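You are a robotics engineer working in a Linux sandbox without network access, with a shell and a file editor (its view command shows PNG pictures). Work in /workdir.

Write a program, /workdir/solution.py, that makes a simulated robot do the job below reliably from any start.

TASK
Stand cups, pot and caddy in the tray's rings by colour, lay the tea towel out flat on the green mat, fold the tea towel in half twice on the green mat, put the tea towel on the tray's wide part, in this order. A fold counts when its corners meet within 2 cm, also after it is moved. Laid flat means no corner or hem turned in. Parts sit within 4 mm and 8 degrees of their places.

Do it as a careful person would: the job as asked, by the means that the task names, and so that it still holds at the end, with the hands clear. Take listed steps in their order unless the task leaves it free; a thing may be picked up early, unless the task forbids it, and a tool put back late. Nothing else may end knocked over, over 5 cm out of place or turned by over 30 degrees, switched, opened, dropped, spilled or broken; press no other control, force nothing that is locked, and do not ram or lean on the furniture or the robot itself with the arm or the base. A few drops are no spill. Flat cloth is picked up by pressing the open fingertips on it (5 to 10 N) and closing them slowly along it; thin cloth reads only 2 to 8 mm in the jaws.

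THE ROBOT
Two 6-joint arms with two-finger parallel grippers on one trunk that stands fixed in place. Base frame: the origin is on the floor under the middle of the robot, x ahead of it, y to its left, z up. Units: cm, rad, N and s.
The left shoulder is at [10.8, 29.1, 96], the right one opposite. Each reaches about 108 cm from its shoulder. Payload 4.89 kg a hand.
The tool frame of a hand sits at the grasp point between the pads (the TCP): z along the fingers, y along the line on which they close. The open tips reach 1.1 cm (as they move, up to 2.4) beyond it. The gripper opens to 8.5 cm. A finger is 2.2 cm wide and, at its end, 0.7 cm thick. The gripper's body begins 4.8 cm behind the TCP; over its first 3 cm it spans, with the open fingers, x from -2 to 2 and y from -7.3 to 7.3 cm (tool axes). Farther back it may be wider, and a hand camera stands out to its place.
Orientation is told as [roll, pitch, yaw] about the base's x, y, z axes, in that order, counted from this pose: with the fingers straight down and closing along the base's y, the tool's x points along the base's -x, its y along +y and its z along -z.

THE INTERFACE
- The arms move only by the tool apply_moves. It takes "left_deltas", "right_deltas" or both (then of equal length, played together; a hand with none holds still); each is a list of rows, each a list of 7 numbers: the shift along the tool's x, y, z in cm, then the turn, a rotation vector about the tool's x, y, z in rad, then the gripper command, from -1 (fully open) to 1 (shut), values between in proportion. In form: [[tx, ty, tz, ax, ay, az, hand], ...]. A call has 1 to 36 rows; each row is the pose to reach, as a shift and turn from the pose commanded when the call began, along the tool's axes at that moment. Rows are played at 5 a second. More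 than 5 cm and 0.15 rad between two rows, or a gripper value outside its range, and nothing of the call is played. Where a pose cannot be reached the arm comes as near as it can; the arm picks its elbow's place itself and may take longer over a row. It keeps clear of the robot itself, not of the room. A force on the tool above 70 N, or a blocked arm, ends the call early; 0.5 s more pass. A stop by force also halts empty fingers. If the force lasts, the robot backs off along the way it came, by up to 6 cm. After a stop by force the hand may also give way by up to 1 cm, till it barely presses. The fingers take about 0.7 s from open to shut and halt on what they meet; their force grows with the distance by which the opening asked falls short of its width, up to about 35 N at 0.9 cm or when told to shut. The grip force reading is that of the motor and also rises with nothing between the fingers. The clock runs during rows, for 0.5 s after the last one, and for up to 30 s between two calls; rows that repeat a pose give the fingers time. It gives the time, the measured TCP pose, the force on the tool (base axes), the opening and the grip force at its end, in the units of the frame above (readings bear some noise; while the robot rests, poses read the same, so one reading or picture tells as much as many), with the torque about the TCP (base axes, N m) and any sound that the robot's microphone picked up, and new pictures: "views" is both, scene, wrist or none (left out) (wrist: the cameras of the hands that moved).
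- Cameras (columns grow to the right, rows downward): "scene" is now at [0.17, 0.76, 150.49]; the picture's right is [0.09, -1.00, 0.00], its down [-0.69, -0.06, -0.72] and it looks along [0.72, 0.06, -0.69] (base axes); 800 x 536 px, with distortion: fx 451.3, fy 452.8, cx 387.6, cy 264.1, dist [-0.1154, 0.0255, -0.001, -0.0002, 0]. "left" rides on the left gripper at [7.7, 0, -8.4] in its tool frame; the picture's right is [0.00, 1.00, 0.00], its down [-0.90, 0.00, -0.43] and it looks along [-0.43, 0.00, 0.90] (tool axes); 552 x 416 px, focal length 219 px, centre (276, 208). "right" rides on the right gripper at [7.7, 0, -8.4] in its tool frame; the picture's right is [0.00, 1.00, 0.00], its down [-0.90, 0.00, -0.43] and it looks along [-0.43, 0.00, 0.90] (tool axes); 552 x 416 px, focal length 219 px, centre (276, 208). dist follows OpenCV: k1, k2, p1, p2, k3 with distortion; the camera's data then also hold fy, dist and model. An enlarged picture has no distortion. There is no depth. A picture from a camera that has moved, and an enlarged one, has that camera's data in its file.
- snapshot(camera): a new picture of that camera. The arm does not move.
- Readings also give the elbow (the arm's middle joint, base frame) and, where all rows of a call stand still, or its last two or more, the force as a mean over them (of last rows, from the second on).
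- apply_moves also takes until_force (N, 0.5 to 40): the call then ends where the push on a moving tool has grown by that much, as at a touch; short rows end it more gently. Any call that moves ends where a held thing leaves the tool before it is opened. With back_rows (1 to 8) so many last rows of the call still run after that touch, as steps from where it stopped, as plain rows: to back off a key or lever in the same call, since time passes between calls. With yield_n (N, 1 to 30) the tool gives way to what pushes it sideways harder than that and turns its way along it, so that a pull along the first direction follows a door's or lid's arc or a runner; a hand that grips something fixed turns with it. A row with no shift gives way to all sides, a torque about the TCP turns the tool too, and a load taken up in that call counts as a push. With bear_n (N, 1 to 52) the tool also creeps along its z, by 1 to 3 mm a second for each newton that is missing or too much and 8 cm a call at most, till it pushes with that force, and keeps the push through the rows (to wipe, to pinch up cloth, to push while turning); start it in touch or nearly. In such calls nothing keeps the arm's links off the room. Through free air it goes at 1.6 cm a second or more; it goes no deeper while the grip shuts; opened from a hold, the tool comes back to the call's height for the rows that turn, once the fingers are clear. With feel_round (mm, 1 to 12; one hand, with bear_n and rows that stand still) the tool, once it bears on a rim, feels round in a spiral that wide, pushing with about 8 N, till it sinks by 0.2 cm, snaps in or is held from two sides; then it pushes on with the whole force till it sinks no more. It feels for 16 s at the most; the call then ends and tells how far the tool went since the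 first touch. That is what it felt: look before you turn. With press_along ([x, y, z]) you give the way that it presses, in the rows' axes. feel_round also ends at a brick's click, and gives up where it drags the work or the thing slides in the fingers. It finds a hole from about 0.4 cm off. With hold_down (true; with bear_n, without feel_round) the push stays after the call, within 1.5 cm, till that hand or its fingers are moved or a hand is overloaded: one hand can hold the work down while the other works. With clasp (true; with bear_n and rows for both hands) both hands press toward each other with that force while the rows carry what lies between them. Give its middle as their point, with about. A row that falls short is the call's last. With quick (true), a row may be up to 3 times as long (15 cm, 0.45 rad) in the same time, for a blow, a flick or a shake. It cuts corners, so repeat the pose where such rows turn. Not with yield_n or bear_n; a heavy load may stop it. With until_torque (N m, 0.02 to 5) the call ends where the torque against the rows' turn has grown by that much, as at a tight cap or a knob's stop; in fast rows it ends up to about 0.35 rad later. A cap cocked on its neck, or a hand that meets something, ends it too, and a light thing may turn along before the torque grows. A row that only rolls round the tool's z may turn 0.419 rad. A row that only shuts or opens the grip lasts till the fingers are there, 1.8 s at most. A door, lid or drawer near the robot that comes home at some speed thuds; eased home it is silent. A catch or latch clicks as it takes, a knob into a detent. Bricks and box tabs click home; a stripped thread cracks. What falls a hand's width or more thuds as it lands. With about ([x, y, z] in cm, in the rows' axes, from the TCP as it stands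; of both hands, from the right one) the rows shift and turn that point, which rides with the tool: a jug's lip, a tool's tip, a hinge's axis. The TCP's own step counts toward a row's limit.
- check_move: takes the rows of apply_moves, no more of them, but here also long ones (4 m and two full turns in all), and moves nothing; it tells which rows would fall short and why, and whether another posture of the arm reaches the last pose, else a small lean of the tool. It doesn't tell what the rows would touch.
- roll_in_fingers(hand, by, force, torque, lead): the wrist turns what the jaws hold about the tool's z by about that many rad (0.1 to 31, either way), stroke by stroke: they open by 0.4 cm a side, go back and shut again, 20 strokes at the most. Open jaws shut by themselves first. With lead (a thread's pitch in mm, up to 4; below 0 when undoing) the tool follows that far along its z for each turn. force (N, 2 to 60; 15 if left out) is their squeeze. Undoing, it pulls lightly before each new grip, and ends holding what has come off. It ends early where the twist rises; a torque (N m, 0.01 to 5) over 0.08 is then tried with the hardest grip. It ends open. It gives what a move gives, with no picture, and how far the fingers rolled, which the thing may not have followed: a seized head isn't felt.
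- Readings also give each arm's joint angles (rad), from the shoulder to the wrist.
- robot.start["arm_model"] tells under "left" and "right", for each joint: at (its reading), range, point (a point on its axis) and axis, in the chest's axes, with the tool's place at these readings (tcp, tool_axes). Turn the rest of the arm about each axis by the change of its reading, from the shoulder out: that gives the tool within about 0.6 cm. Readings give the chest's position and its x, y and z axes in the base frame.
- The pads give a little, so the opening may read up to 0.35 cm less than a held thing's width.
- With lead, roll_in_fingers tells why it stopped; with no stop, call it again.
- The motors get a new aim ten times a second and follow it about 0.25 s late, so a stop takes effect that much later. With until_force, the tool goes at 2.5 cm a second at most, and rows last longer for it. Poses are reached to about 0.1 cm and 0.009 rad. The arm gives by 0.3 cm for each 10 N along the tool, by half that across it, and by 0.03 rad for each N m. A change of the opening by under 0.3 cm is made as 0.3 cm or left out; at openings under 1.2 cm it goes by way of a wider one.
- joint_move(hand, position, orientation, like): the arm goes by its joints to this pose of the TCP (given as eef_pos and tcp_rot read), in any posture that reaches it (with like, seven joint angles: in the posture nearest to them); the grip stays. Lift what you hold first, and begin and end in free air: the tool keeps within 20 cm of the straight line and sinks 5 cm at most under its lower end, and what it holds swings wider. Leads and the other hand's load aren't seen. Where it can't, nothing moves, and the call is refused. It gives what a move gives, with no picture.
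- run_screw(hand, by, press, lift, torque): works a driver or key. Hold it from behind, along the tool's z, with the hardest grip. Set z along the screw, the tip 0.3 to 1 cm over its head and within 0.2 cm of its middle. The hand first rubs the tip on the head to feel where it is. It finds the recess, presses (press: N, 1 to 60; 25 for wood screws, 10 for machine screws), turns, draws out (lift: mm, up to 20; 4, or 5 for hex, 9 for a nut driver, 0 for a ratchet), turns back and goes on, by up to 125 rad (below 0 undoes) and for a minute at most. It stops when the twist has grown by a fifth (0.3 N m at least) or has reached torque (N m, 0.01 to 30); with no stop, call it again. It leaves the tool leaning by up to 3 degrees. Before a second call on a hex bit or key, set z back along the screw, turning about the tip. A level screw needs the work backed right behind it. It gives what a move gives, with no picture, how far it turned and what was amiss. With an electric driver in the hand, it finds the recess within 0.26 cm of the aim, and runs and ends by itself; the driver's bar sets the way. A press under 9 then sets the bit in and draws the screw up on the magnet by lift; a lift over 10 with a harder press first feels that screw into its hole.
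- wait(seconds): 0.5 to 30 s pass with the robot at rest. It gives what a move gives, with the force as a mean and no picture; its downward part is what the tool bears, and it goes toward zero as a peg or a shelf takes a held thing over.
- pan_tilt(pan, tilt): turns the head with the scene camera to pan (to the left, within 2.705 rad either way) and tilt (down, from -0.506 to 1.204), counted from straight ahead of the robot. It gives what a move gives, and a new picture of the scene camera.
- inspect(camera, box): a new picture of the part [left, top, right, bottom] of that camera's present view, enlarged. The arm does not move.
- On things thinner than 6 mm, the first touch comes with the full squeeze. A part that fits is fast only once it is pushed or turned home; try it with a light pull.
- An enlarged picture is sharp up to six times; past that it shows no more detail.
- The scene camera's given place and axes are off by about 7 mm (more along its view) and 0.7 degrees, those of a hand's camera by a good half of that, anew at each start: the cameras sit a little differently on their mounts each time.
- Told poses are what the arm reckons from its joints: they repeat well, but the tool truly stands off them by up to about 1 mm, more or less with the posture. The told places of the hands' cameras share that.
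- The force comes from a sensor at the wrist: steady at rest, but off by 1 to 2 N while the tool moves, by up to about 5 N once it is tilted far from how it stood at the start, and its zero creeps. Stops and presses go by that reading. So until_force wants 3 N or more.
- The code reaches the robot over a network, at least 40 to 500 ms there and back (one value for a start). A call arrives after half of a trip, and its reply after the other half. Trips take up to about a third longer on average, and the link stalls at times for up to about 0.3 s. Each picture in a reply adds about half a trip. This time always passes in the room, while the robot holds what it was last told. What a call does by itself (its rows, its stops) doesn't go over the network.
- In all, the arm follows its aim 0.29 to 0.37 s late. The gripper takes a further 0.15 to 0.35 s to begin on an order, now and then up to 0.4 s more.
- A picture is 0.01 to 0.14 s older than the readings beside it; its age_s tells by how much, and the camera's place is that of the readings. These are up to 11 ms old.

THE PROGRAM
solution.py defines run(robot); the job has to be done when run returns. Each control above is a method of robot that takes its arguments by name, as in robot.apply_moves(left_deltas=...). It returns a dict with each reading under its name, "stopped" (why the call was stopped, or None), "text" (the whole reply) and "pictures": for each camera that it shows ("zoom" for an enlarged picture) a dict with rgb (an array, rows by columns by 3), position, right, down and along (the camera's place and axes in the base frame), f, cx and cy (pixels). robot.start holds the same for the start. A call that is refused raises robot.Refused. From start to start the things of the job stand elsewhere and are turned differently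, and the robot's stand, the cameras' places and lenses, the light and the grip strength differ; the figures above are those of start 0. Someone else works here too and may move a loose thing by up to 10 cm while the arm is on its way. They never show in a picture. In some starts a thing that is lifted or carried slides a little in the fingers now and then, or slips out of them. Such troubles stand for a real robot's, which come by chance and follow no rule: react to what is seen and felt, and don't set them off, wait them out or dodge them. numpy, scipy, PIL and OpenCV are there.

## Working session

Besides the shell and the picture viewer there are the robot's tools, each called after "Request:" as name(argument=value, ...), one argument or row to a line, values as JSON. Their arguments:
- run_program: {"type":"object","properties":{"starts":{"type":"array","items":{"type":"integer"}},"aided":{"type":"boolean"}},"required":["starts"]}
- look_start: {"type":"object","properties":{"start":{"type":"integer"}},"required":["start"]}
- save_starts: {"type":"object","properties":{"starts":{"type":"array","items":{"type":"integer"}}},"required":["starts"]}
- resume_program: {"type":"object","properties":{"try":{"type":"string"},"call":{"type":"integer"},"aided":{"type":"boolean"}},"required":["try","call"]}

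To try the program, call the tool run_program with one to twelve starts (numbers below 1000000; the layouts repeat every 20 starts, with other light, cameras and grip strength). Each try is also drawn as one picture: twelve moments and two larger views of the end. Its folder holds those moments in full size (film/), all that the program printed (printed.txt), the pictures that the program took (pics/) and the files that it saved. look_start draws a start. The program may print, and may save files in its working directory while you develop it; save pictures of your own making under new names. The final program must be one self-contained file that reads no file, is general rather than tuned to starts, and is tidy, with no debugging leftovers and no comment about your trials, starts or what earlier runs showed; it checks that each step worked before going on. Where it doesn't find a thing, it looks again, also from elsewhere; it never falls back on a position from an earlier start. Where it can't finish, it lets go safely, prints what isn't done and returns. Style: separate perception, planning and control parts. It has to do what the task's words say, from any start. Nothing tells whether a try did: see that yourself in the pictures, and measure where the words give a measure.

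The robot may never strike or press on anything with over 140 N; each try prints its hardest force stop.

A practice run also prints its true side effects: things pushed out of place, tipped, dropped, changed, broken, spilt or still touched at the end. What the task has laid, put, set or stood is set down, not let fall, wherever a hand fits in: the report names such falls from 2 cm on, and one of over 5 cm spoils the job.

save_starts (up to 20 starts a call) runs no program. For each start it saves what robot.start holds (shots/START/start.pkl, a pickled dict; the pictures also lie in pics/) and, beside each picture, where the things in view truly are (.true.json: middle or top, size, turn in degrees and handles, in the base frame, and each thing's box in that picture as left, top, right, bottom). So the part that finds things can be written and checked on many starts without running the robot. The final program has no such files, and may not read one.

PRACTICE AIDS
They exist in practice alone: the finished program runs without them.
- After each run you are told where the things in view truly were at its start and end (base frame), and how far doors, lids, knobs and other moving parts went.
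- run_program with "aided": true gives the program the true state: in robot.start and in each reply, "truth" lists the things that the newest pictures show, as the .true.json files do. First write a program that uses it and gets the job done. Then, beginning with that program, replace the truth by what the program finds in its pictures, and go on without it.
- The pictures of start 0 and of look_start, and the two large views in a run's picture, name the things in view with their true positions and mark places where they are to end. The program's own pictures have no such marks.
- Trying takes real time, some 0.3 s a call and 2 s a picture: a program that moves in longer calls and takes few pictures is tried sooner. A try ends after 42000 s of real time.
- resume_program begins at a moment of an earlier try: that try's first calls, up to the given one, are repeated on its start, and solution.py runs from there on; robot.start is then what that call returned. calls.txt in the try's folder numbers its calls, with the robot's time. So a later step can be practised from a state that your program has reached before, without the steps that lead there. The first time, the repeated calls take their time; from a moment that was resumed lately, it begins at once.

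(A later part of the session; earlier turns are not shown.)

```bash
cd /workdir; cat src/60_rig.py src/62_cloth.py src/70_table.py
```

```text
# ======================================================================================
# Control: arms, grippers and cameras
# ======================================================================================

BRISK, STEADY, GENTLE = 4.8, 3.0, 1.0
PARKED = {"left": Pose([48.0, 62.0, 104.0]), "right": Pose([50.0, -50.0, 104.0])}


class Rig:
    """The robot, commanded in poses of the base frame. Paces are in cm a row."""

    def __init__(self, robot):
        self.robot, self.reply = robot, robot.start
        self.arms = {hand: Arm(robot.start, hand) for hand in HANDS}
        self.asked = {hand: min(FULLY_OPEN, self.opening(hand)) for hand in HANDS}
        self.carries_thing = False
        self.lenses = dict(robot.start["pictures"])
        self.mounts = {camera: np.zeros(6) for camera in self.lenses}
        self.whites = {camera: white_of(picture["rgb"]) for camera, picture in self.lenses.items()}

    def call(self, control, **arguments):
        try:
            return getattr(self.robot, control)(**arguments)
        except self.robot.Refused as refusal:
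            raise Trouble(f"{control} was refused ({refusal})") from None

    def pose(self, hand):
        axes = Rotation.from_euler("xyz", self.reply[hand + "_tcp_rot"]).as_matrix() @ TOOL_DOWN
        return Pose.from_axes(self.reply[hand + "_eef_pos"], axes,
                              self.arms[hand].rough_yaw(self.reply[hand + "_joint angles"]))

    def opening(self, hand):
        return self.reply[hand + "_width"]

    def tip(self, hand):
        return self.pose(hand).place_of(tip_reach(self.opening(hand)) * UP)

    @staticmethod
    def row(base, pose, opening):
        return [*map(float, (pose.position - base.position) @ base.axes),
                *map(float, Rotation.from_matrix(base.axes.T @ pose.axes).as_rotvec()),
                float(1 - 2 * opening / FULLY_OPEN)]

    def play(self, rows, openings=None, **options):
        """Plays rows of poses, in as many calls as it takes; tells whether they all ran.

        A call also ends where an arm lags a little or cloth drops off the fingers. The rows are
        then taken up from there.
        """
        first, total = 0, min(map(len, rows.values()), default=0)
        while first < total:
            bases = {hand: self.pose(hand) for hand in rows}
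            indices = list(itertools.takewhile(
                lambda index: all(bases[hand].turn_to(rows[hand][index]) < 2.4 for hand in rows),
                range(first, min(first + 36, total))))
            self.reply = self.call("apply_moves", **options, **{hand + "_deltas": [
                self.row(bases[hand], rows[hand][index], openings[index] if openings else self.asked[hand])
                for index in indices] for hand in rows})
            stopped = self.reply["stopped"]
            if stopped and (self.carries_thing or "left the tool" not in stopped):
                return False
            gaps = [max(self.pose(hand).gap_to(rows[hand][index]) for hand in rows) for index in indices]
            if not stopped and min(gaps) > 1.6:
                raise Trouble("an arm fell short of a pose")
            ran_out = not stopped and gaps[-1] < max(min(gaps) + 0.1, 1.0)
            first = indices[-1] + 1 if ran_out else max(indices[np.argmin(gaps)], first + 1)
        return True

    def move(self, paths, pace=BRISK):
        """Moves one hand or both together along lists of poses."""
        paths = {hand: [self.pose(hand), *map(self.arms[hand].eased, path)]
                 for hand, path in paths.items()}
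        if paths and not self.play(path_rows(paths, pace)):
            raise Trouble(self.reply["stopped"])

    def go(self, hand, *poses, pace=BRISK):
        self.move({hand: poses}, pace)

    def go_until_touch(self, hand, *poses, pace, force=4.0):
        """Moves along poses; tells whether the hand met something on the way."""
        return not self.play(path_rows({hand: [self.pose(hand), *poses]}, pace), until_force=force)

    def feel_for_hole(self, hand):
        """Presses what the hand holds down and feels round until it sinks."""
        pose = self.pose(hand)
        self.play({hand: [pose] * 2}, bear_n=8.0, feel_round=5.0,
                  press_along=[*map(float, -UP @ pose.axes)])

    def preset(self, hands, opening):
        """Asks for an opening that the jaws take during the next move."""
        self.asked.update({hand: opening for hand in hands})
        self.carries_thing = False

    def grip(self, hands, opening):
        """Sets the opening of the hands' jaws and waits for them."""
        self.preset(hands, opening)
        self.play({hand: [self.pose(hand)] for hand in hands})

    def shut_on_ground(self, hands, press):
        """Shuts the jaws slowly and with their tips pressing down."""
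        for _ in range(3):
            count = round(max(map(self.opening, hands)) / 0.45) + 1
            deltas = {}
            for hand in hands:
                pose, first = self.pose(hand), min(self.opening(hand), FULLY_OPEN)
                steps = [first, first, *np.linspace(first, 0.0, count), 0.0]
                deltas[hand + "_deltas"] = [self.row(pose, pose, step * (step > 1.25)) for step in steps]
            self.reply = self.call("apply_moves", **deltas, bear_n=press)
            if not self.reply["stopped"]:
                break
        self.preset(hands, 0.0)

    def rise(self, hands, z, pace=STEADY):
        """Lifts the hands that are lower than z straight up to that height."""
        poses = {hand: self.pose(hand) for hand in hands}
        self.move({hand: [pose.raised_to(z)] for hand, pose in poses.items()
                   if pose.position[2] < z - 1}, pace)

    def park(self, hands):
        self.move({hand: [PARKED[hand]] for hand in hands if self.pose(hand).gap_to(PARKED[hand]) > 2})

    def turn_head(self, pan, tilt):
        self.reply = self.call("pan_tilt", pan=pan, tilt=tilt)
        self.lenses["scene"] = self.reply["pictures"]["scene"]

    def picture(self, camera, framing=None):
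        """A new picture; enlarged round the points of framing, if they are given."""
        if framing is None:
            return self.call("snapshot", camera=camera)["pictures"][camera]
        lens = self.lenses[camera]
        if camera in HANDS:
            pose = self.pose(camera)
            axes = zip(("right", "down", "along"), CAMERA_AXES @ pose.axes.T)
            lens = dict(lens, position=pose.place_of(CAMERA_PLACE), **dict(axes))
        pixels = View(lens, self.mounts[camera]).project(framing)[0]
        size = np.array(lens["rgb"].shape[1::-1])
        half = size / 2 * np.clip((np.ptp(pixels, axis=0) / size).max(), 0.17, 0.98)
        middle = np.clip((pixels.min(axis=0) + pixels.max(axis=0)) / 2, half, size - half)
        box = [int(round(value)) for value in (*(middle - half), *(middle + half))]
        return self.call("inspect", camera=camera, box=box)["pictures"]["zoom"]

    def view(self, camera, picture):
        return View(picture, self.mounts[camera], self.whites[camera],
                    self.opening(camera) if camera in HANDS else None)

    def look(self, camera, framing=None):
        return self.view(camera, self.picture(camera, framing))


# ======================================================================================
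# Control: pinching, stretching, sliding and letting go of cloth
# ======================================================================================

PINCH_PRESS, SLIDE_PRESS = 8.0, 5.0


def set_fingertips_down(rig, poses, clear_z):
    """Brings the hands by way of a clear height to just above the poses; an idle one makes room."""
    rig.rise(HANDS, clear_z, BRISK)
    rig.park([hand for hand in HANDS if hand not in poses])
    rig.move({hand: [pose.raised_to(clear_z), pose.shifted(3.5 * UP)]
              for hand, pose in poses.items()})
    rig.move({hand: [pose.shifted(0.4 * UP)] for hand, pose in poses.items()}, GENTLE)


def holds_cloth(rig, hand):
    return rig.asked[hand] == 0.0 and 0.06 < rig.opening(hand) < 2.2


def check_hold(rig, hands):
    if not all(holds_cloth(rig, hand) for hand in hands):
        raise Trouble("the towel is not between the fingers")


def take_cloth(rig, pinches, clear_z):
    """Presses the open fingertips on the cloth, shuts them and checks that they hold it."""
    for hand, pinch in pinches.items():
        rig.preset([hand], pinch.opening)
    set_fingertips_down(rig, {hand: pinch.pose for hand, pinch in pinches.items()}, clear_z)
    rig.shut_on_ground(pinches, PINCH_PRESS)
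    check_hold(rig, pinches)


def carry_cloth(rig, paths, pace):
    rig.move(paths, pace)
    check_hold(rig, paths)


def pull_taut(rig, longest, pace):
    """Moves the hands apart along y until the cloth between them is taut; returns its span."""
    def span():
        return rig.tip("left")[1] - rig.tip("right")[1]

    shift = at_height(LEFTWARD * max(longest - span(), 0.0) / 2, 0.0)
    paths = {hand: [rig.pose(hand), rig.pose(hand).shifted(SIDE[hand] * shift)] for hand in HANDS}
    rig.play(path_rows(paths, pace), until_force=3.0)
    check_hold(rig, HANDS)
    return span()


def release_cloth(rig, hands, clear_z):
    """Opens the jaws if they are shut and draws the fingers back along themselves, then up."""
    rig.grip([hand for hand in hands if rig.asked[hand] < PARTED], PARTED)
    rig.move({hand: [pose.shifted(-5.0 * pose.axes[:, 2])]
              for hand in hands for pose in [rig.pose(hand)]}, 2.0)
    rig.rise(hands, clear_z, BRISK)


def slide_cloth(rig, strokes, opening, clear_z, pace=GENTLE):
    """Presses the open fingertips on the cloth and slides it along strokes."""
    rig.preset(strokes, opening)
    set_fingertips_down(rig, {hand: poses[0] for hand, poses in strokes.items()}, clear_z)
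    rows = path_rows(strokes, pace)
    for first in range(0, min(map(len, rows.values())), 32):
        above = {hand: (rig.pose(hand).position - rows[hand][first].position) * UP for hand in rows}
        rig.play({hand: [rig.pose(hand)] * 4 + [pose.shifted(above[hand]) for pose in poses[first:][:32]]
                  for hand, poses in rows.items()}, bear_n=SLIDE_PRESS)
    rig.rise(strokes, clear_z)


def slide_held_cloth(rig, paths, clear_z):
    """Slides cloth that the left hand holds, with the right fingertips pressed on its other end."""
    landing = paths["right"][0]
    rig.preset(["right"], WIDE_OPENING)
    rig.go("right", landing.raised_to(clear_z + 3.0), landing.shifted(3.5 * UP))
    rig.move({"left": paths["left"][:1], "right": [landing.shifted(0.4 * UP)]}, GENTLE)
    rig.play({"right": [rig.pose("right")] * 5}, bear_n=PINCH_PRESS)
    rows = path_rows(paths, 1.2)
    for first in range(0, len(rows["left"]), 24):
        easing = np.clip((rig.reply["right_ft_force"][2] - PINCH_PRESS) / 40, -0.2, 0.2)
        above = (rig.pose("right").position - rows["right"][max(first - 1, 0)].position + easing) * UP
        if not rig.play({"left": rows["left"][first:][:24],
                         "right": [pose.shifted(above) for pose in rows["right"][first:][:24]]}):
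            raise Trouble(rig.reply["stopped"])
        check_hold(rig, ["left"])
    rig.rise(["right"], clear_z + 3.0)
    rig.park(["right"])


def scoop_cloth(rig, strokes, clear_z):
    """Takes the open fingertips along strokes without pressing."""
    rig.preset(strokes, PINCH_OPENING)
    set_fingertips_down(rig, {hand: poses[0] for hand, poses in strokes.items()}, clear_z)
    rig.move(strokes, 0.4)
    rig.rise(strokes, clear_z)


def work_jaws(rig, grips, stations):
    """Plays one row for each station of face grips, with the opening that it tells."""
    rig.preset(grips, stations[-1][-1])
    rig.play(grip_paths(grips, stations), [opening for *_, opening in stations])


def take_hem(rig, grips, approach, clear_z):
    """Takes a hem that hangs over the table's edge by its faces; tells whether all hands have it."""
    around, lifting, shutting = approach
    rig.park([hand for hand in HANDS if hand not in grips])
    rig.preset(grips, FULLY_OPEN)
    rig.move(grip_paths(grips, around[:1]))
    rig.move(grip_paths(grips, around[1:]), STEADY)
    rig.move(grip_paths(grips, lifting), 0.7)
    work_jaws(rig, grips, shutting)
    if all(holds_cloth(rig, hand) for hand in grips):
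        return True
    release_cloth(rig, grips, clear_z)
    return False


# ======================================================================================
# The job: getting to know the table
# ======================================================================================

@dataclass
class Table:
    z: float
    mat: Rectangle
    edge_x: float = None

    @property
    def clear_z(self):
        """The height at which a hand passes over everything on the table."""
        return self.z + 13.0

    @property
    def near_x(self):
        return self.mat.centre[0] - self.mat.width / 2

    @property
    def farthest_x(self):
        """How far ahead a raised hand may go: the window sill juts out over the table's back."""
        return self.mat.centre[0] + self.mat.width / 2 - 3.0

    @property
    def left_y(self):
        return self.mat.centre[1] + self.mat.length / 2

    @property
    def tray_side(self):
        """The corners of the region that holds the tray, the things and the heaped towel."""
        return self.mat.centre + (-32.0, 0.0), self.mat.centre + (32.0, 75.0)

    @property
    def other_side(self):
        return self.mat.centre + (-34.0, -50.0), self.mat.centre + (34.0, 0.0)


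def locate_mat(rig, variant):
    """The table with its rough height, and the head's view of it."""
    place = ((60.0, -15.0), (68.0, -35.0), (62.0, 0.0))[variant % 3]
    rig.move({"left": [PARKED["left"]], "right": [Pose(at_height(place, 108.0))]})
    from_hand = rig.look("right")
    rig.park(HANDS)
    if variant:
        rig.turn_head(0.15 * (-1) ** variant, 0.8)
    from_head = rig.look("scene")
    z = guess_table_height(from_head, from_hand)
    mat = z and find_mat(from_head, z)
    if not mat:
        raise Trouble("the green mat was not found")
    return Table(z, mat), from_head


def touch_table(rig, table):
    """The table's exact height, felt with the fingertips on the mat."""
    def tip_at(z):
        return Pose.placing(tip_reach(3.0) * UP, at_height(table.mat.point(-0.3, 0.4), z), 0.0, (0, 0))

    rig.preset(["right"], 3.0)
    rig.go("right", tip_at(max(table.z + 15, rig.tip("right")[2] - 15)))
    if not rig.go_until_touch("right", tip_at(table.z - 10), pace=0.45):
        raise Trouble("the table was not felt under the mat")
    z = rig.tip("right")[2]
    rig.rise(["right"], z + 15)
    return z


def calibrate_cameras(rig, table, variant):
    """Finds each camera's colour cast and true mounting, and with them the exact table."""
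    targets = {"right": table.mat.point(-0.4, 0.45), "left": table.mat.point(0.75, 0.4)}
    pictures = {hand: [] for hand in targets}
    rig.preset(HANDS, FULLY_OPEN)
    for standoff, yaw, tilt in ((36, 1.1, -0.15), (30, 0.4, 0.4), (44, 0.0, 0.0), (38, -1.1, -0.1)):
        rig.move({hand: [rig.arms[hand].viewpoint(at_height(target, table.z), standoff + 2 * variant,
                                                  yaw, tilt)] for hand, target in targets.items()})
        for hand in targets:
            pictures[hand].append(rig.picture(hand))
    rig.park(HANDS)
    pictures["scene"] = [rig.picture("scene", at_height(table.mat.corners(3.0), table.z))]
    mat = table.mat
    for camera, shots in pictures.items():
        opening = FULLY_OPEN if camera in HANDS else None
        white = table_white([View(shot, opening=opening) for shot in shots], mat, table.z)
        mount, mat, misfit = calibrate_mount(shots, white, opening, mat, table.z)
        if misfit > 1.0:
            raise Trouble(f"the {camera} camera does not show the mat's edges clearly")
        rig.whites[camera], rig.mounts[camera] = white, mount
    edge_x = table_edge_x([rig.view("right", shot) for shot in pictures["right"]], mat, table.z)
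    if edge_x is None:
        raise Trouble("the table's near edge was not found")
    return Table(table.z, mat, edge_x)


def measure_table(rig):
    """Finds the table and the mat and calibrates the cameras; from other places if need be."""
    for variant in range(4):
        try:
            table, view = locate_mat(rig, variant)
            table.z = touch_table(rig, table)
            table.mat = find_mat(view, table.z) or table.mat
            return calibrate_cameras(rig, table, variant)
        except Trouble as trouble:
            print(f"Looking again: {trouble}.")
            rig.rise(HANDS, PARKED["right"].position[2])
    raise Trouble("the table and the mat could not be measured")
```

```bash
cd /workdir; cat src/30_towel.py src/74_towel.py src/75_flat.py
```

```text
# ======================================================================================
# Perception: the towel
# ======================================================================================

TOWEL_LENGTH, TOWEL_WIDTH = 43.3, 29.4
TOWEL_AREA = TOWEL_LENGTH * TOWEL_WIDTH
STRIPE_PITCH, STRIPE_WIDTH = 4.92, 1.03


def thin_blue(rgb, seen, cell):
    """Which cells of a top view are blue and too narrow for anything but a stripe."""
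    blue = is_blue(rgb) & seen
    return blue & ~opened(blue, 2.0 / cell)


def stripe_spots(view, low, high, z, spacing=2.0):
    """Places at height z in a region where the towel's blue stripes are seen."""
    top = TopView(view, low, high, z, 0.25)
    stripes = thin_blue(top.rgb, top.seen, top.cell)
    spots = top.grid[stripes & heaviest_patch(closed(stripes, 12), stripes)]
    return spacing * np.unique(np.rint(spots / spacing), axis=0)


def stripes_end(spots, outward):
    """Where the stripes of a heap end on one side, and the way that they run there."""
    near_end = spots[spots @ outward > (spots @ outward).max() - 5.0]
    gaps = (near_end[:, None] - near_end).reshape(-1, 2)
    gaps = gaps[np.linalg.norm(gaps, axis=1) < 3.0]
    way = np.linalg.eigh(gaps.T @ gaps + 0.1 * len(gaps) * np.outer(outward, outward))[1][:, 1]
    way = way * np.sign(way @ outward)
    last = near_end[near_end @ way > (near_end @ way).max() - 3.0] @ left_of(way)
    return (near_end @ way).max() * way + (last.min() + last.max()) / 2 * left_of(way), way


@dataclass(eq=False)
class Tip:
    """A point of the towel's outline that juts out, with the directions of its two edges.

    likeness (0 to 1) tells how much it looks like one of the towel's own corners; then
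    `along` follows the long hem.
    """
    place: np.ndarray
    along: np.ndarray
    across: np.ndarray
    likeness: float


@dataclass
class Corner:
    """Where a corner of the spread towel belongs, and how far inward of that the cloth begins."""
    place: np.ndarray
    inward: np.ndarray
    lack: float

    @property
    def is_turned_in(self):
        return self.lack > 0.85


class TowelView:
    """The towel's outline and stripes, as one view shows them on a plain, level ground."""

    CELL = 0.15

    def __init__(self, view, ground, z, has_ground_colour):
        corners = ground.corners(2.0)
        self.top = top = TopView(view, corners.min(axis=0), corners.max(axis=0), z + 0.15, self.CELL)
        rgb = cv2.GaussianBlur(top.rgb, (0, 0), 0.8)
        within = (ground.margin(top.grid) > 0.35) & top.seen
        self.stripes = thin_blue(rgb, within, self.CELL)
        self.bare = has_ground_colour(rgb) & within
        if self.bare.any():
            tints = np.stack(chroma(rgb), axis=-1)
            usual = np.median(tints[self.bare], axis=0)
            self.bare &= tints @ usual > usual @ usual / 2
        cloth = heaviest_patch(opened(within & ~self.bare, 2), self.stripes)
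        self.outline = self.trace_outline(cloth) if (cloth & self.stripes).any() else np.zeros((0, 2))
        cloth = np.zeros(cloth.shape, np.uint8)
        if len(self.outline):
            self.outline = self.sharpened(self.outline, view, z + 0.15)
            cv2.fillPoly(cloth, [np.int32(np.rint((self.outline - top.low) / self.CELL))[:, ::-1]], 1)
        self.area = cloth.sum() * self.CELL ** 2
        self.is_open = self.area > 0.75 * TOWEL_AREA
        self.depth = (ndimage.distance_transform_edt(cloth)
                      - ndimage.distance_transform_edt(1 - cloth)) * self.CELL

    def trace_outline(self, cloth, step=0.2):
        """Evenly spaced points round the cloth, counterclockwise."""
        contours = cv2.findContours(np.uint8(cloth), cv2.RETR_EXTERNAL, cv2.CHAIN_APPROX_NONE)[0]
        points = self.top.place(max(contours, key=len)[::-1, 0, ::-1])
        points = ndimage.gaussian_filter1d(points, 1.0, axis=0, mode="wrap")
        if cv2.contourArea(np.float32(points), oriented=True) < 0:
            points = points[::-1]
        travelled = np.r_[0, np.cumsum(np.linalg.norm(np.diff(points, axis=0), axis=1))]
        stations = np.arange(0, travelled[-1], step)
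        return np.stack([np.interp(stations, travelled, axis) for axis in points.T], axis=1)

    @staticmethod
    def sharpened(outline, view, z):
        """The outline, moved sideways to where the picture changes most steeply."""
        tangents = ndimage.gaussian_filter1d(outline, 2.0, axis=0, order=1, mode="wrap")
        normals = tangents[:, ::-1] * (1, -1) / (np.linalg.norm(tangents, axis=1)[:, None] + 1e-9)
        offsets = np.arange(-0.9, 0.61, 0.05)
        colours = view.sample(view.rgb, at_height(
            outline[:, None] + offsets[:, None] * normals[:, None], z))[0]
        steepness = np.linalg.norm(ndimage.gaussian_filter1d(colours, 1.5, axis=1, order=1), axis=2)
        shifts = offsets[np.argmax(steepness * (np.abs(offsets + 0.1) < 0.45), axis=1)]
        return outline + ndimage.median_filter(shifts, 7, mode="wrap")[:, None] * normals

    def quadrangle(self):
        return Quadrangle.fitting(self.outline)

    def corners(self):
        """The quadrangle's corners, each with how much of it is missing from the outline."""
        corners = []
        for place, following in self.quadrangle.sides:
            ways = np.array([rotated(unit(following - place), angle)
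                             for angle in np.linspace(0.35, 1.22, 30)])
            lacks = ((self.outline - place) @ ways.T).min(axis=0)
            corners.append(Corner(place, ways[np.argmax(lacks)], lacks.max()))
        return corners

    def is_spread(self, leeway):
        """Whether the towel shows its full size, with at most small corners turned in."""
        if self.area < 0.95 * TOWEL_AREA:
            return False
        outline = self.quadrangle
        lack = max(TOWEL_WIDTH - outline.depths.min(), TOWEL_LENGTH - outline.breadths.min(),
                   outline.misfit(self.outline))
        return lack < leeway and max(corner.lack for corner in self.corners) < 3.6

    def is_folded_to(self, length, width, leeway):
        """Whether the outline is that of layers which lie on each other and have this size."""
        if self.area < 0.85 * length * width:
            return False
        outline = self.quadrangle
        shorter, longer = sorted((outline.depths, outline.breadths), key=sum)
        return max(*(longer - length), *(shorter - width), outline.misfit(self.outline)) < leeway

    def stripe_normals(self):
        """The direction across each stripe as a complex number of twice its angle; else zero."""
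        dx, dy = np.gradient(ndimage.gaussian_filter(np.float32(self.stripes), 2.0))
        doubled = ndimage.gaussian_filter((dx + 1j * dy) ** 2, 4.0)
        return self.stripes * doubled / (np.abs(doubled) + 1e-9)

    def striped_share(self, start, end):
        """The share of a line beside which stripes run along it, as they do by an open long hem."""
        across = left_of(unit(end - start))
        normals = self.top.lookup(self.stripe_normals, np.linspace(start, end, 24)[2:-2, None]
                                  + np.arange(-5.5, 5.6, 0.3)[:, None] * across)
        return ((normals / complex(*across) ** 2).real > 0.8).any(axis=1).mean()

    def tips(self):
        """The outline's jutting points."""
        ahead, behind = (np.roll(self.outline, shift, axis=0) - self.outline for shift in (-10, 10))
        angles = (np.arctan2(*behind.T[::-1]) - np.arctan2(*ahead.T[::-1])) % (2 * math.pi)
        sharpest = (angles == ndimage.minimum_filter1d(angles, 15, mode="wrap")) & (angles < 2.35)
        return [self.tip_at(index) for index in np.flatnonzero(sharpest)]

    def tip_at(self, index):
        """The tip at a point of the outline, read as the kind of corner that it resembles most."""
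        sides = [self.outline.take(index + way * np.arange(3, 19), axis=0, mode="wrap")
                 for way in (1, -1)]
        lines = [(side.mean(axis=0), unit(side[8:].mean(axis=0) - side[:8].mean(axis=0)))
                 for side in sides]
        (a, first), (b, second) = lines
        crossing = a + first * np.linalg.lstsq(np.c_[first, -second], b - a, rcond=None)[0][0]
        place = crossing if distance(crossing, self.outline[index]) < 0.8 else self.outline[index]
        bend = max(np.abs((side - middle) @ left_of(way)).max()
                   for side, (middle, way) in zip(sides, lines))
        squareness = math.exp(-(first @ second / 0.45) ** 2 - (bend / 0.5) ** 2)
        squareness *= self.top.lookup(self.bare, place - 0.7 * unit(first + second))
        return max((Tip(place, along, across, squareness * self.match(place, along, across, blue_hem))
                    for along, across in ((first, second), (second, first))
                    for blue_hem in (True, False)), key=lambda tip: tip.likeness)

    def match(self, corner, along, across, blue_hem):
        """How well (0 to 1) the stripes next to a point are those at a corner of the towel."""
        def blue_at(depths):
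            runs = np.linspace(0.6, 3.6, 11)[:, None, None]
            return self.top.lookup(self.stripes, corner + runs * along + depths[:, None] * across)

        white_width = TOWEL_WIDTH % STRIPE_PITCH - STRIPE_WIDTH
        stripe = (0.0 if blue_hem else white_width) + STRIPE_WIDTH * np.array([0.15, 0.5, 0.85])
        gap = (STRIPE_WIDTH if blue_hem else 0.0) + np.linspace(0.5, white_width - 0.7, 6)
        return float(blue_at(stripe).any(axis=1).mean() * (1 - blue_at(gap).mean()) ** 4)


# ======================================================================================
# The job: bringing the towel onto the mat and spreading it
# ======================================================================================

def flat_middle(table):
    """Where the spread towel's middle is meant to be: on the mat's near part, in easy reach."""
    return np.array([table.near_x + 4.0 + TOWEL_WIDTH / 2, table.mat.centre[1]])


def look_at_mat(rig, table):
    """The towel as the right hand's camera sees it from above the mat."""
    middle = flat_middle(table) + 1.5 * AHEAD
    rig.move({"left": [Pose([table.near_x + 5.0, table.left_y + 22.0, table.z + 24.0], -0.6)],
              "right": [rig.arms["right"].viewpoint(at_height(middle, table.z), 52.0)]})
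    frame = Rectangle(middle + 2.0 * AHEAD, LEFTWARD, table.mat.length + 4, 48.0)
    view = rig.look("right", at_height(frame.corners(), table.z))
    return TowelView(view, table.mat, table.z, is_green)


def draw_out(rig, table, hand, pinch):
    """Lifts the pinched towel till it hangs freely and draws it out across the mat."""
    other = HANDS[1 - HANDS.index(hand)]
    hang = math.hypot(TOWEL_LENGTH, TOWEL_WIDTH) - 3.0
    travel = hang + (7.0 if hand == "left" else 0.0)  # the table is free only on the tray's side
    last = np.array([table.near_x + 7.0, table.mat.centre[1] - SIDE[hand] * 20.5])
    turned = turn_between(pinch.ridge, TRAIL[hand])
    rig.rise([other], table.z + 20, BRISK)
    rig.park([other])
    carry_cloth(rig, {hand: [
        pinch.at(pinch.spot, table.z + 12), pinch.at(pinch.spot, table.z + hang + 1, turned / 2),
        *(pinch.at(last + (travel - gone) * TRAIL[hand], table.z + height, turned)
          for gone, height in laying_track(hang - 1.0, travel, 1.6))]}, 4.0)
    release_cloth(rig, [hand], table.clear_z)


def fetch_towel(rig, table, tea_set, misses):
    """Brings the towel onto the mat from wherever the head sees its stripes."""
    rig.park(HANDS)
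    view = rig.look("scene")
    seen = {"left": stripe_spots(view, *table.tray_side, table.z + 2.0),
            "right": stripe_spots(view, *table.other_side, table.z + 2.0)}
    hand = "right" if len(seen["right"]) > 2 * len(seen["left"]) + 10 else "left"
    middle = seen[hand].mean(axis=0) if len(seen[hand]) > 3 else np.mean(table.tray_side, axis=0)
    for standoff in (46.0, 30.0):
        rig.go(hand, rig.arms[hand].viewpoint(at_height(middle, table.z), standoff, 0.0, -0.2))
        spots = stripe_spots(rig.look(hand), middle - 30, middle + 30, table.z + 1.0, 0.25)
        if len(spots) < 40:
            raise Trouble("the towel was not found")
        middle = spots[SIDE[hand] * (spots[:, 1] - np.median(spots[:, 1])) >= 0].mean(axis=0)
    pinch = plan_fetch(rig.arms, hand, spots, tea_set.obstacles_for(None), misses)
    if pinch is None:
        raise Trouble("the fingers cannot get at the towel")
    misses.places.append(pinch.spot)
    take_cloth(rig, {hand: pinch}, table.clear_z)
    draw_out(rig, table, hand, pinch)


def spread_out(rig, table, pinches, way):
    """Lifts the towel with both hands, pulls it taut and lays it out.

    Returns the way it went, or None if it turned out to be held by its diagonal. Then it is laid
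    toward the robot, with its tips drawn in so that they stay on the mat.
    """
    take_cloth(rig, pinches, table.clear_z)
    hold, hang, travel, middle = Hold(pinches), TOWEL_WIDTH - 3.4, 38.0, flat_middle(table)
    hold.span -= 1.5
    carry_cloth(rig, hold.paths(hold.lifting(middle, math.pi / 2, table.z, hang + 2.8)), 4.0)
    hold.span = pull_taut(rig, math.hypot(TOWEL_LENGTH, TOWEL_WIDTH), 0.3) - 0.5
    by_diagonal = hold.span > TOWEL_LENGTH
    way = -AHEAD if by_diagonal else way
    stations = [(middle + (gone - travel + 16.0) * way, table.z + height, math.pi / 2)
                for gone, height in laying_track(hang, travel, 2.0, 16.0)]
    carry_cloth(rig, hold.paths(stations[:1]), STEADY)
    carry_cloth(rig, hold.paths(stations[1:]), STEADY)
    if by_diagonal:
        hold.span = TOWEL_LENGTH - 1.0
        carry_cloth(rig, hold.paths(stations[-1:]), GENTLE)
    release_cloth(rig, HANDS, table.clear_z)
    return None if by_diagonal else way


def open_further(rig, table, towel, misses, ways):
    """Takes the towel on the mat by two tips if two are far enough apart, else by one.

    Returns the way in which both hands laid it out by a hem, if they did. `ways` lists that for
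    the lifts so far; what has been tried several times over makes way for something else.
    """
    repeated = [way for way in ways[-2:] if way is not None]
    pinches, way = plan_spread(rig.arms, towel, table.z, misses, sum(repeated, np.zeros(2)) / 3)
    if pinches and (towel.is_open or len(ways) % 6):
        misses.places += [pinch.spot for pinch in pinches.values()]
        return spread_out(rig, table, pinches, way)
    lift = plan_lift(rig.arms, towel, table.z, misses)
    if lift is None:
        raise Trouble("no tip of the towel is within reach")
    hand, pinch = lift
    misses.places.append(pinch.spot)
    take_cloth(rig, {hand: pinch}, table.clear_z)
    draw_out(rig, table, hand, pinch)
    return None


def free_hands(rig, table):
    """After a mishap: lets go of the towel, laying it down first if a hand has it in the air."""
    aloft = [hand for hand in HANDS if holds_cloth(rig, hand) and rig.tip(hand)[2] > table.z + 4][:1]
    release_cloth(rig, [hand for hand in HANDS if hand not in aloft and (
        holds_cloth(rig, hand) or rig.tip(hand)[2] < table.z + 6)], table.clear_z)
    for hand in aloft:
        over_table = np.maximum(rig.tip(hand)[:2], (table.near_x + 8.0, -math.inf))
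        pinch = Pinch(rig.arms[hand], over_table, TRAIL[hand], 0.0, rig.pose(hand))
        try:
            draw_out(rig, table, hand, pinch)
        except Trouble:
            release_cloth(rig, [hand], table.clear_z)


# ======================================================================================
# The job: laying the towel flat. Each step takes a look at it and returns a new one.
# ======================================================================================

def lies_spread(towel, table):
    """Whether the towel shows its full size and lies across the mat, within easy reach."""
    return (towel.is_spread(1.0) and abs(towel.quadrangle.bearing - math.pi / 2) < 0.35
            and towel.quadrangle.point(0, 0)[0] < flat_middle(table)[0] + 6.0)


def slide_into_place(rig, table, towel, way):
    goal = flat_middle(table) + TOWEL_WIDTH / 2 * way
    slide_cloth(rig, plan_slide(rig.arms, towel, way, goal[0], table.z), PINCH_OPENING, table.clear_z)
    return look_at_mat(rig, table)


def roll_out_hems(rig, table, towel, first_way):
    """Slides a nearly open towel to and fro until no long hem is turned under."""
    for way, least_share in ((first_way, 0.7), (-first_way, 0.87), (first_way, 0.87)):
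        if lies_spread(towel, table) or towel.area < least_share * TOWEL_AREA:
            break
        towel = slide_into_place(rig, table, towel, way)
    return towel


def hang_over_edge(rig, table, towel, middle_y):
    strokes = plan_overhang(rig.arms, towel.quadrangle, table.edge_x, middle_y, table.z + 0.15)
    slide_cloth(rig, strokes, WIDE_OPENING, table.clear_z)
    return look_at_mat(rig, table)


def smooth_corners(rig, table, towel):
    """Lays down corners that stand up, which hardly shows from above, or that lie on top."""
    for pair in ((3, 0), (2, 1)):
        corners = {hand: towel.corners[index] for hand, index in zip(HANDS, pair)}
        scoop_cloth(rig, {hand: plan_scoop(rig.arms[hand], corner,
                                           table.z + (0.1 if corner.is_turned_in else 0.4))
                          for hand, corner in corners.items()}, table.clear_z)
    return look_at_mat(rig, table)


def strip_near_corners(rig, table, towel):
    """Lets the near corners hang over the table's edge and draws them back over it, which
    turns them out."""
    if not any(towel.corners[index].is_turned_in for index in (0, 3)):
        return towel
    towel = hang_over_edge(rig, table, towel, table.mat.centre[1])
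    return slide_into_place(rig, table, towel, AHEAD)


def bring_far_corners_near(rig, table, towel):
    """Turns the towel round on the mat if a far corner is turned in."""
    if not any(towel.corners[index].is_turned_in for index in (1, 2)):
        return towel
    for goal in (flat_middle(table) + 4.5 * AHEAD, flat_middle(table)):
        if towel.is_open:
            strokes = plan_quarter_turn(rig.arms, towel.quadrangle, goal, table.z)
            slide_cloth(rig, strokes, PINCH_OPENING, table.clear_z)
            towel = look_at_mat(rig, table)
    return towel


def square_up(rig, table, towel):
    for _ in range(4):
        if lies_spread(towel, table) and towel.quadrangle.skew > 0.6:
            strokes = plan_squaring(rig.arms, towel.quadrangle, table.z)
            slide_cloth(rig, strokes, PINCH_OPENING, table.clear_z, 0.25)
            towel = look_at_mat(rig, table)
    return towel


def has_corners_out(towel):
    return not any(corner.is_turned_in for corner in towel.corners)


def make_neat(rig, table, towel):
    """Turns a spread towel's corners out, squares it and smooths it."""
    for cure in (strip_near_corners, smooth_corners, bring_far_corners_near, strip_near_corners,
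                 smooth_corners, strip_near_corners):
        if lies_spread(towel, table) and not has_corners_out(towel):
            towel = roll_out_hems(rig, table, cure(rig, table, towel), -AHEAD)
    for step in (square_up, smooth_corners):
        if lies_spread(towel, table) and has_corners_out(towel):
            towel = step(rig, table, towel)
    return towel


def lay_flat(rig, table, tea_set):
    """Works on the towel until a fresh look shows it flat and square; returns its outline."""
    misses, ways, just_laid = Misses(), [None], True
    for _ in range(40):
        try:
            towel = look_at_mat(rig, table)
            if just_laid:
                just_laid = False
                if ways[-1] is not None:
                    towel = roll_out_hems(rig, table, towel, -ways[-1])
                towel = make_neat(rig, table, towel)
            if lies_spread(towel, table) and has_corners_out(towel):
                return towel.quadrangle
            if towel.area < 120:
                fetch_towel(rig, table, tea_set, misses)
                ways = [None]
            else:
                ways.append(open_further(rig, table, towel, misses, ways))
            misses, just_laid = Misses(), True
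        except Trouble as trouble:
            print(f"Looking again: {trouble}.")
            free_hands(rig, table)
    raise Trouble("the towel could not be laid flat")
```

```bash
cd /workdir; cat exp/dev.py; cat tmp/t_tow.py; cat exp/w1.py; cat src/46_tracks.py
```

```text
# ---------------- development wrapper (not part of the final program) ----------------
import time as _time, pickle as _pickle, traceback as _tb, builtins as _b, os as _os
np.set_printoptions(precision=2, suppress=True, linewidth=200)
_LOG = open('log.txt', 'a'); _b.print('WALL', _time.strftime('%H:%M:%S'), file=_LOG); _T0 = _time.time(); TRUTH = {}; CAP = [7000]
START = int(_os.getcwd().split('start')[-1].split('_')[0]) if 'start' in _os.getcwd() else -1
def log(*a): _b.print(*a, file=_LOG, flush=True)
def print(*a): log('PRINT', *a); _b.print(*a)
class _Spy:
    def __init__(s, robot):
        s.r = robot; s.start = robot.start; s.Refused = robot.Refused; s.n = 0; s.pics = 0; s.note(robot.start)
    def note(s, reply):
        t = reply.get('truth')
        if t:
            TRUTH['all'] = t
            for x in t: TRUTH[x['name']] = x
    def __getattr__(s, name):
        def call(**kw):
            if _time.time() - _T0 > CAP[0]: raise RuntimeError('dev time cap')
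            s.n += 1; r = getattr(s.r, name)(**kw); s.note(r)
            if name in ('snapshot', 'inspect'):
                s.pics += 1; t = TRUTH.get('tea towel', {})
                log(f"{s.n:3d} pic {kw['camera']}", 'towel', t.get('own_corners'), t.get('lies_open'), t.get('top_z'))
            else:
                hs = [h for h in HANDS if h + '_deltas' in kw]
                n = len(kw[hs[0] + '_deltas']) if hs else 0
                log(f"{s.n:3d} real {_time.time()-_T0:4.0f} t {r['time']:5.1f} n{n}", *[f"{h[0]} {r[h+'_eef_pos']} {np.array(r[h+'_tcp_rot'])} F{r[h+'_ft_force']} w{r[h+'_width']} g{r[h+'_gripper_force']}" for h in hs],
                    (r['stopped'] or '')[:70], *[x[:150] for x in r['text'].split('\n') if 'reach' in x or 'short' in x or 'sound' in x])
            return r
        return call
def _traced(name, show):
    f = globals().get(name)
    if f is None: return
    def g(*a, **k):
        r = f(*a, **k)
        try: log('   >', name, show(r, *a))
        except Exception as e: log('   >', name, 'show failed', e)
        return r
    globals()[name] = g
_NM = {'cup': 'small tea cup', 'pot': 'sugar pot', 'caddy': 'tea caddy'}
def _err(t):
    c = [x for x in TRUTH.get('all', []) if x['name'] == _NM[t.kind.name]]
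    if not c: return ''
    x = min(c, key=lambda x: distance(x['centre'][:2], t.middle[:2]))
    return f"err {t.middle - x['centre']} tilt {x['tilt']}"
def _d(t): return f"{t.kind.name} {np.round(t.middle, 2)} tilt {math.degrees(t.tilt):.0f} az {math.degrees(angle_of(t.axis)):.0f} sc {t.score:.2f} {_err(t)}"
def _terr(t):
    x = TRUTH.get('tea tray')
    return x and f"err {t.centre - x['centre'][:2]} {math.degrees(wrap(t.yaw - math.radians(x['yaw']))):.1f}"
_depth = [0]
_traced('touch_table', lambda r, *a: r)
_traced('calibrate_mount', lambda r, *a: (r[0], r[1].centre, round(r[2], 2)))
_traced('survey_tea_set', lambda r, *a: ' | '.join(map(_d, r.things)))
_traced('refine_tray', lambda r, *a: (r[0].centre, round(r[1], 2), _terr(r[0])))
_traced('plan_carry', lambda r, *a: (a[1].kind.name, a[1].middle, a[2].middle, round(a[2].tilt, 1), r and np.array([r.cost, r.grasp.lean, r.pick_spin, r.goal_spin])))
_traced('refine_held', lambda r, *a: (_d(r), 'shift', r.middle - a[1].middle))
_traced('find_likely', lambda r, *a: ' | '.join(map(_d, r)))
_traced('find_pose', lambda r, *a: (len(a[0]), _d(r)))
_rt = refine_place
def refine_place(views, *a, **k):
    r = _rt(views, *a, **k)
    if len(views) == 1: log('   > refine_place', _d(r), 'shift', r.middle - a[0].middle)
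    return r
_P = lambda ps: ps and {h: p and (p.spot, 'yaw', round(p.pose.yaw, 2), 'lean', p.pose.lean, 'op', p.opening) for h, p in ps.items()}
_traced('plan_spread', lambda r, *a: (_P(r[0]), r[1]))
_traced('plan_lift', lambda r, *a: r and _P({r[0]: r[1]}))
_traced('plan_fetch', lambda r, *a: _P({a[1]: r}))
_traced('plan_crease', lambda r, *a: _P(r))
_traced('plan_slide', lambda r, *a: {h: [p.position[:2] for p in v] for h, v in r.items()})
_traced('pull_taut', lambda r, *a: r)
_traced('sight_far_corner', lambda r, *a: f"('{a[2]}' {a[3]} {r} {tc().tolist() if TRUTH else ''}")
_traced('take_hem', lambda r, *a: (r, [a[0].opening(h) for h in a[1]]))
_traced('table_edge_x', lambda r, *a: r)
_traced('lay_flat', lambda r, *a: 'FLAT ' + _tz())
_traced('fold_first', lambda r, *a: 'HALF ' + _tz())
_traced('fold_second', lambda r, *a: 'PACKET ' + _tz())
_traced('look_at_wide_part', lambda r, *a: 'TRAY ' + _tz())
_traced('plan_squaring', lambda r, *a: {h: [p.position[:2] for p in v] for h, v in r.items()})
_N = [0]
def _tz(): t = TRUTH.get('tea towel'); return str((t['own_corners'], t['lies_open'], t['top_z'])) if t else ''
def tc(): return np.array(TRUTH['tea towel']['own_corners'])[:, :2]
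def _spread():
    if 'tea towel' not in TRUTH: return ''
    c = tc()
    return f"SPREAD {np.round([distance(c[i], c[j]) for i, j in ((0, 1), (2, 3), (0, 3), (1, 2), (0, 2), (1, 3))], 1)}"
def draw_towel(tw, k=1):
    im = np.clip(tw.top.rgb * tw.top.seen[..., None], 0, 255).astype(np.uint8).copy(); tips = tw.tips() if len(tw.outline) else []
    P = lambda p: tuple(int(round(v)) for v in ((p - tw.top.low) / tw.CELL)[::-1])
    for t in tips:
        c = (255, 0, 0) if t.likeness > .6 else (255, 160, 0)
        cv2.line(im, P(t.place), P(t.place + 3 * t.along), c, 1)
    if 'tea towel' in TRUTH:
        for c in tc(): cv2.circle(im, P(c), 2, (255, 0, 255), 1)
    im = np.ascontiguousarray(im[::-1, ::-1]); H, W = im.shape[:2]
    for t in tips:
        x, y = P(t.place - 2 * unit(t.along + t.across)); cv2.putText(im, f"{t.likeness:.2f}".replace('0.', '.'), (W - x - 14, H - y + 4), 0, 0.4, (255, 255, 255))
    _N[0] += 1; cv2.putText(im, f"{START}/{_N[0]}", (4, 14), 0, 0.5, (255, 255, 0)); cv2.imwrite(f'top{_N[0]:02d}.png', im[:, :, ::-1])
    r = tw.quadrangle if len(tw.outline) and tw.area > 200 else None
    return f"top{_N[0]} area {tw.area:.0f} " + (f"{r.point(0, 0)} d{r.depths} b{r.breadths} skew {r.skew:.1f} dir {math.degrees(angle_of(r.point(0, 1) - r.point(0, -1))):.0f} mf {r.misfit(tw.outline):.1f} lack {np.round([c.lack for c in tw.corners], 1)} " if r else '') + _spread()
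_traced('look_at_mat', lambda r, *a: draw_towel(r))
_traced('look_at_wide_part', lambda r, *a: draw_towel(r))
def _staged(name):
    f = globals().get(name)
    if f is None: return
    def g(*a, **k):
        log('STAGE', name, 'after call', a[0].robot.n)
        if name == 'fold_onto_tray': _keep(a[0], a[1], tea_set=_pack(a[2]))
        return f(*a, **k)
    globals()[name] = g
for _n in 'fold_onto_tray fetch_towel spread_out slide_into_place open_further fold_first fold_second put_on_tray grip_closed_end hang_over_edge smooth_corners bring_far_corners_near make_neat free_hands make_way seat_tea_set withdraw'.split(): _staged(_n)
def _pack(ts): return dict(tray=ts.tray.__dict__, kinds=[k.name for k in ts.kinds], things=[(t.kind.name, t.foot) for t in ts.things], spots=ts.towel_spots, z=ts.table.z, mat=ts.table.mat.__dict__)
def _unpack(d):
    K = {k.name: k for k in KINDS}
    return TeaSet(Table(d['z'], Rectangle(**d['mat'])), Tray(**d['tray']), [K[n] for n in d['kinds']], [Thing(K[n], f, UP) for n, f in d['things']], d['spots'])
def _keep(rig, table, **more):
    _pickle.dump(dict(start={k: v for k, v in rig.robot.start.items() if k in ('arm_model', 'chest position', 'pictures')}, mounts=rig.mounts, whites=rig.whites, z=table.z, mat=table.mat.__dict__, **more), open('state.pkl', 'wb'))
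def _restore(robot, folder):
    st = _pickle.load(open(f'/workdir/runs/{folder}/state.pkl', 'rb'))
    robot.start = dict(robot.start, **st['start']); rig = Rig(robot); rig.mounts, rig.whites = st['mounts'], st['whites']
    rig.asked = {h: (0.0 if rig.opening(h) < 1.5 else rig.opening(h)) for h in HANDS}
    return rig, Table(st['z'], Rectangle(**st['mat']), st['mat']['centre'][0] - 29.0), st
#EXTRA#
_run = run
def run(robot):
    try: _run(_Spy(robot))
    except BaseException:
        log(_tb.format_exc()); _b.print('DEV-EXC', _tb.format_exc().splitlines()[-1]); raise SystemExit(1)
    log('END real', round(_time.time() - _T0))
src=open('/workdir/tmp/dry.py').read().split('for L in (map')[0]; exec(src)
class OKv: is_folded_to=lambda *a: True
look_at_wide_part=lambda *a: OKv()
rng=np.random.default_rng(0); PERT=float(os.environ.get('PERT',0))
for L in (map(int,sys.argv[1:]) if len(sys.argv)>1 else range(20)):
    st=pickle.load(open(f'/workdir/shots/{L}/start.pkl','rb')); T={t['name']:t for f in glob.glob(f'/workdir/shots/{L}/pics/*scene*.true.json') for t in json.load(open(f))['things']}
    mat=[t for n,t in T.items() if 'mat' in n][0]; tr=T['tea tray']
    table=Table(72.0,Rectangle(np.array(mat['top'][:2]),LEFTWARD,54,52),mat['top'][0]-29); tray=Tray(np.array(tr['centre'][:2])+PERT*rng.uniform(-2,2,2),math.radians(tr['yaw'])+PERT*rng.uniform(-.15,.15),72.0)
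    ts=TeaSet(tray,[CUP,CUP,POT,CADDY],[],np.zeros((0,2))); ts.things=[Thing(k,tray.seat(i)) for i,k in enumerate(ts.kinds)]
    OB=ts.obstacles_for(None); y0=min(table.left_y-12.8,0)
    def grip_closed_end(rig,table,packet,sw):
        g=FaceGrip(72.0,y0,sw,-1); take_hem(rig,{'left':g},hem_approach(table.edge_x,5.1,1.9,.33),85); f.report(''); return g
    f=Fake(st); rig=Rig(f); f.r['right_ft_force']=[0,0,8]; print(L,end=' ')
    try:
        tow=Tow(rig.arms,tray,table.edge_x,table.farthest_x); lu=tow.lining_up(y0)
        tips=np.array([p.place_of(SHUT_TIP) for p in lu['left']]); fine=np.concatenate([np.linspace(a,b,20) for a,b in zip(tips,tips[1:])])
        rt=np.array([p.place_of((0,s*4.4,tip_reach(8))) for p in lu['right'][1:] for s in (-1,1)])
        print(f"ang {math.degrees(tow.goal[2]):.0f} sw {tow.grip.swing:.2f} rl {max(np.linalg.norm(p.lean) for p in lu['right']):.2f} tray-tip {-tray.footprint.margin(fine).max():.1f} edge {rt[:,0].min()-table.edge_x:.1f} p",np.round([s[2] for s in tow.towing()]+[tow.letting_go()[-1][2]],2),end=' ')
        put_on_tray(rig,table,ts,None); print(f.report(''))
    except Exception as e: print(repr(e),[x.name for x in traceback.extract_tb(e.__traceback__)])
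# things only, with deliberate drops in the carry
CAP[0] = 2000
_rng = np.random.default_rng(START); _drops = [3]; _co = carry_out
def carry_out(rig, carry, lower):
    if _drops[0] and carry.thing.tilt < 0.1 and _rng.random() < 0.6:
        _drops[0] -= 1; pick_up(rig, carry)
        rows = path_rows({'left': [rig.pose('left'), *carry.path(rig.arms['left'])[1:]]}, STEADY)['left']
        k = max(0, int(_rng.uniform(0.3, 1.1) * len(rows)) - 2); base = rig.pose('left'); w = rig.asked['left']; rows += rows[-1:] * 3
        rig.reply = rig.robot.apply_moves(left_deltas=[rig.row(base, p, w if i < k else w + 1.8) for i, p in enumerate(rows[:k + 4])]); rig.preset(['left'], FULLY_OPEN)
        raise Trouble('dev: DROP ' + carry.thing.kind.name)
    return _co(rig, carry, lower)
def fold_onto_tray(rig, table, tea_set):
    _keep(rig, table, tea_set=_pack(tea_set)); log('THINGS DONE', [(x['name'], x['centre'], x['tilt']) for x in TRUTH['all'] if x['name'] in _NM.values()])
_sts = seat_tea_set
def seat_tea_set(rig, table, tea_set=None):
    return tea_set or _sts(rig, table)


# ======================================================================================
# Planning: the paths that lay, fold and drag the towel
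# ======================================================================================

@dataclass
class Hold:
    """Two pinches that are carried as one. A bearing is that from the right one to the left."""
    pinches: dict

    def __post_init__(self):
        left, right = (self.pinches[hand].spot for hand in HANDS)
        self.middle, self.bearing = (left + right) / 2, angle_of(left - right)
        self.span = distance(left, right)

    def paths(self, stations):
        """Each hand's poses at stations of middle, z, bearing and, if given, lean."""
        return {hand: [pinch.at(middle + SIDE[hand] * self.span / 2 * heading(bearing), z,
                                wrap(bearing - self.bearing), *lean)
                       for middle, z, bearing, *lean in stations]
                for hand, pinch in self.pinches.items()}

    def lifting(self, middle, bearing, table_z, height):
        """Stations that lift the cloth clear and then bring it over another place."""
        return [(self.middle + gone * (middle - self.middle), table_z + risen * height,
                 self.bearing + gone * wrap(bearing - self.bearing))
                for gone, risen in ((0.0, 0.3), (0.1, 0.8), (0.5, 1.0), (1.0, 1.0))]


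def laying_track(hang, travel, last_height, glide=9.0):
    """(Distance gone, height) of a hand that lays hanging cloth out behind itself.

    The tail starts well clear and glides onto the table at a shallow angle, so that it isn't
    turned under. At the end the cloth is dragged a little, which smooths it.
    """
    return [(0.0, hang + 2.8), (glide, hang - 0.3 * glide + 1.1),
            (min(0.85 * hang + 0.67 * glide, travel - 4.0), 0.2 * hang + 1.0),
            (travel - 2.0, last_height + 1.0), (travel, last_height)]


@dataclass
class FaceGrip:
    """A hand with its pads along a hem, beyond which the cloth lies ahead in a frame (x, y, angle).

    It keeps to a lane of that y, points by `swing` to the left and has its camera on one `side`.
    A station is the x and the height over the table of the lower fingertip, the fingers' pitch
    down from level, and the opening.
    """
    table_z: float
    lane: float
    swing: float
    side: int
    frame: np.ndarray = (0.0, 0.0, 0.0)

    def pose(self, x, height, pitch, opening):
        level = Pose(np.zeros(3), self.swing - self.side * math.pi / 2,
                     math.pi / 2 * heading(self.swing))
        axes = turn((0.0, pitch, 0.0)) @ level.axes
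        tip = (x, self.lane, self.table_z + height)
        return Pose.from_axes(tip - axes @ (0.0, -self.side * opening / 2, tip_reach(opening)),
                              axes, level.yaw).taken_along(self.frame)


def grip_paths(grips, stations):
    """Each hand's poses at stations, whose x may be one for each hand."""
    return {hand: [grip.pose(np.broadcast_to(x, len(grips))[index], *rest)
                   for x, *rest in stations] for index, (hand, grip) in enumerate(grips.items())}


def plan_hem_grips(middle_y, span, table_z):
    """Grips of both hands on a near hem. The hands point a little toward each other, which keeps
    the elbows apart, and to the side on which the hem lies, which spares the wrists."""
    return {hand: FaceGrip(table_z, middle_y + side * span / 2,
                           np.clip(middle_y / 42 - 0.22 * side, -0.22, 0.22), side)
            for hand, side in SIDE.items()}


def steepest_pitch(arms, grips, x, height, most):
    """How far, up to most, the hands can be pitched with their shut fingertips at a place."""
    for pitch in np.arange(most, math.pi / 2, -0.03):
        paths = grip_paths(grips, [(x, height, pitch, 0.0)])
        if all(arms[hand].reaches(paths[hand][0], 0.8) for hand in grips):
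            return pitch
    return math.pi / 2


def hem_approach(edge_x, overhang, under, pitch):
    """Stations that bring the open jaws round the table's edge, the lower fingers passing beneath
    a hem that hangs there and that far under the table; that then lift the hem on those fingers;
    and that shut on it. Any slack left in it would be pinched into a pleat."""
    low = -overhang - 0.55 - (under + 0.3) * math.tan(pitch)
    around = [(-8.0, 13.0, 1.3), (-8.0, 5.0, 1.3), (-6.5, -2.0, 1.0), (-1.5, low + 0.4, pitch + 0.04)]
    lifting = [(under, low, pitch), (under, low + 1.0, pitch), (-0.2, -3.5, pitch + 0.02),
               (-1.8, -1.5, pitch + 0.06)]
    around, lifting = ([(edge_x + x, *rest, FULLY_OPEN) for x, *rest in part]
                       for part in (around, lifting))
    shut = (edge_x - 1.4, 1.0, 0.65, 0.0)
    return around, lifting, [*np.linspace(lifting[-1], shut, 11)[1:], shut, shut, shut]


def hem_release(x, pitch, far_x):
    """Stations that open the jaws while the hands come upright; and that then wipe the held flap
    down with the near fingers, up to far_x."""
    shares_and_openings = [(0.0, 1.3)] * 3 + [(0.1, 1.8), (0.25, 2.4), (0.45, 3.0), (0.65, 3.6),
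                                              (0.85, 4.2), (1.0, 4.5), (1.0, 4.5)]
    opening = [(x, 2.0, pitch + share * (math.pi / 2 - pitch), width)
               for share, width in shares_and_openings]
    return opening, [(far_x - back, height, math.pi / 2, 4.5)
                     for back, height in ((1.8, 1.5), (0.5, 1.0), (0.5, 0.4))]
```

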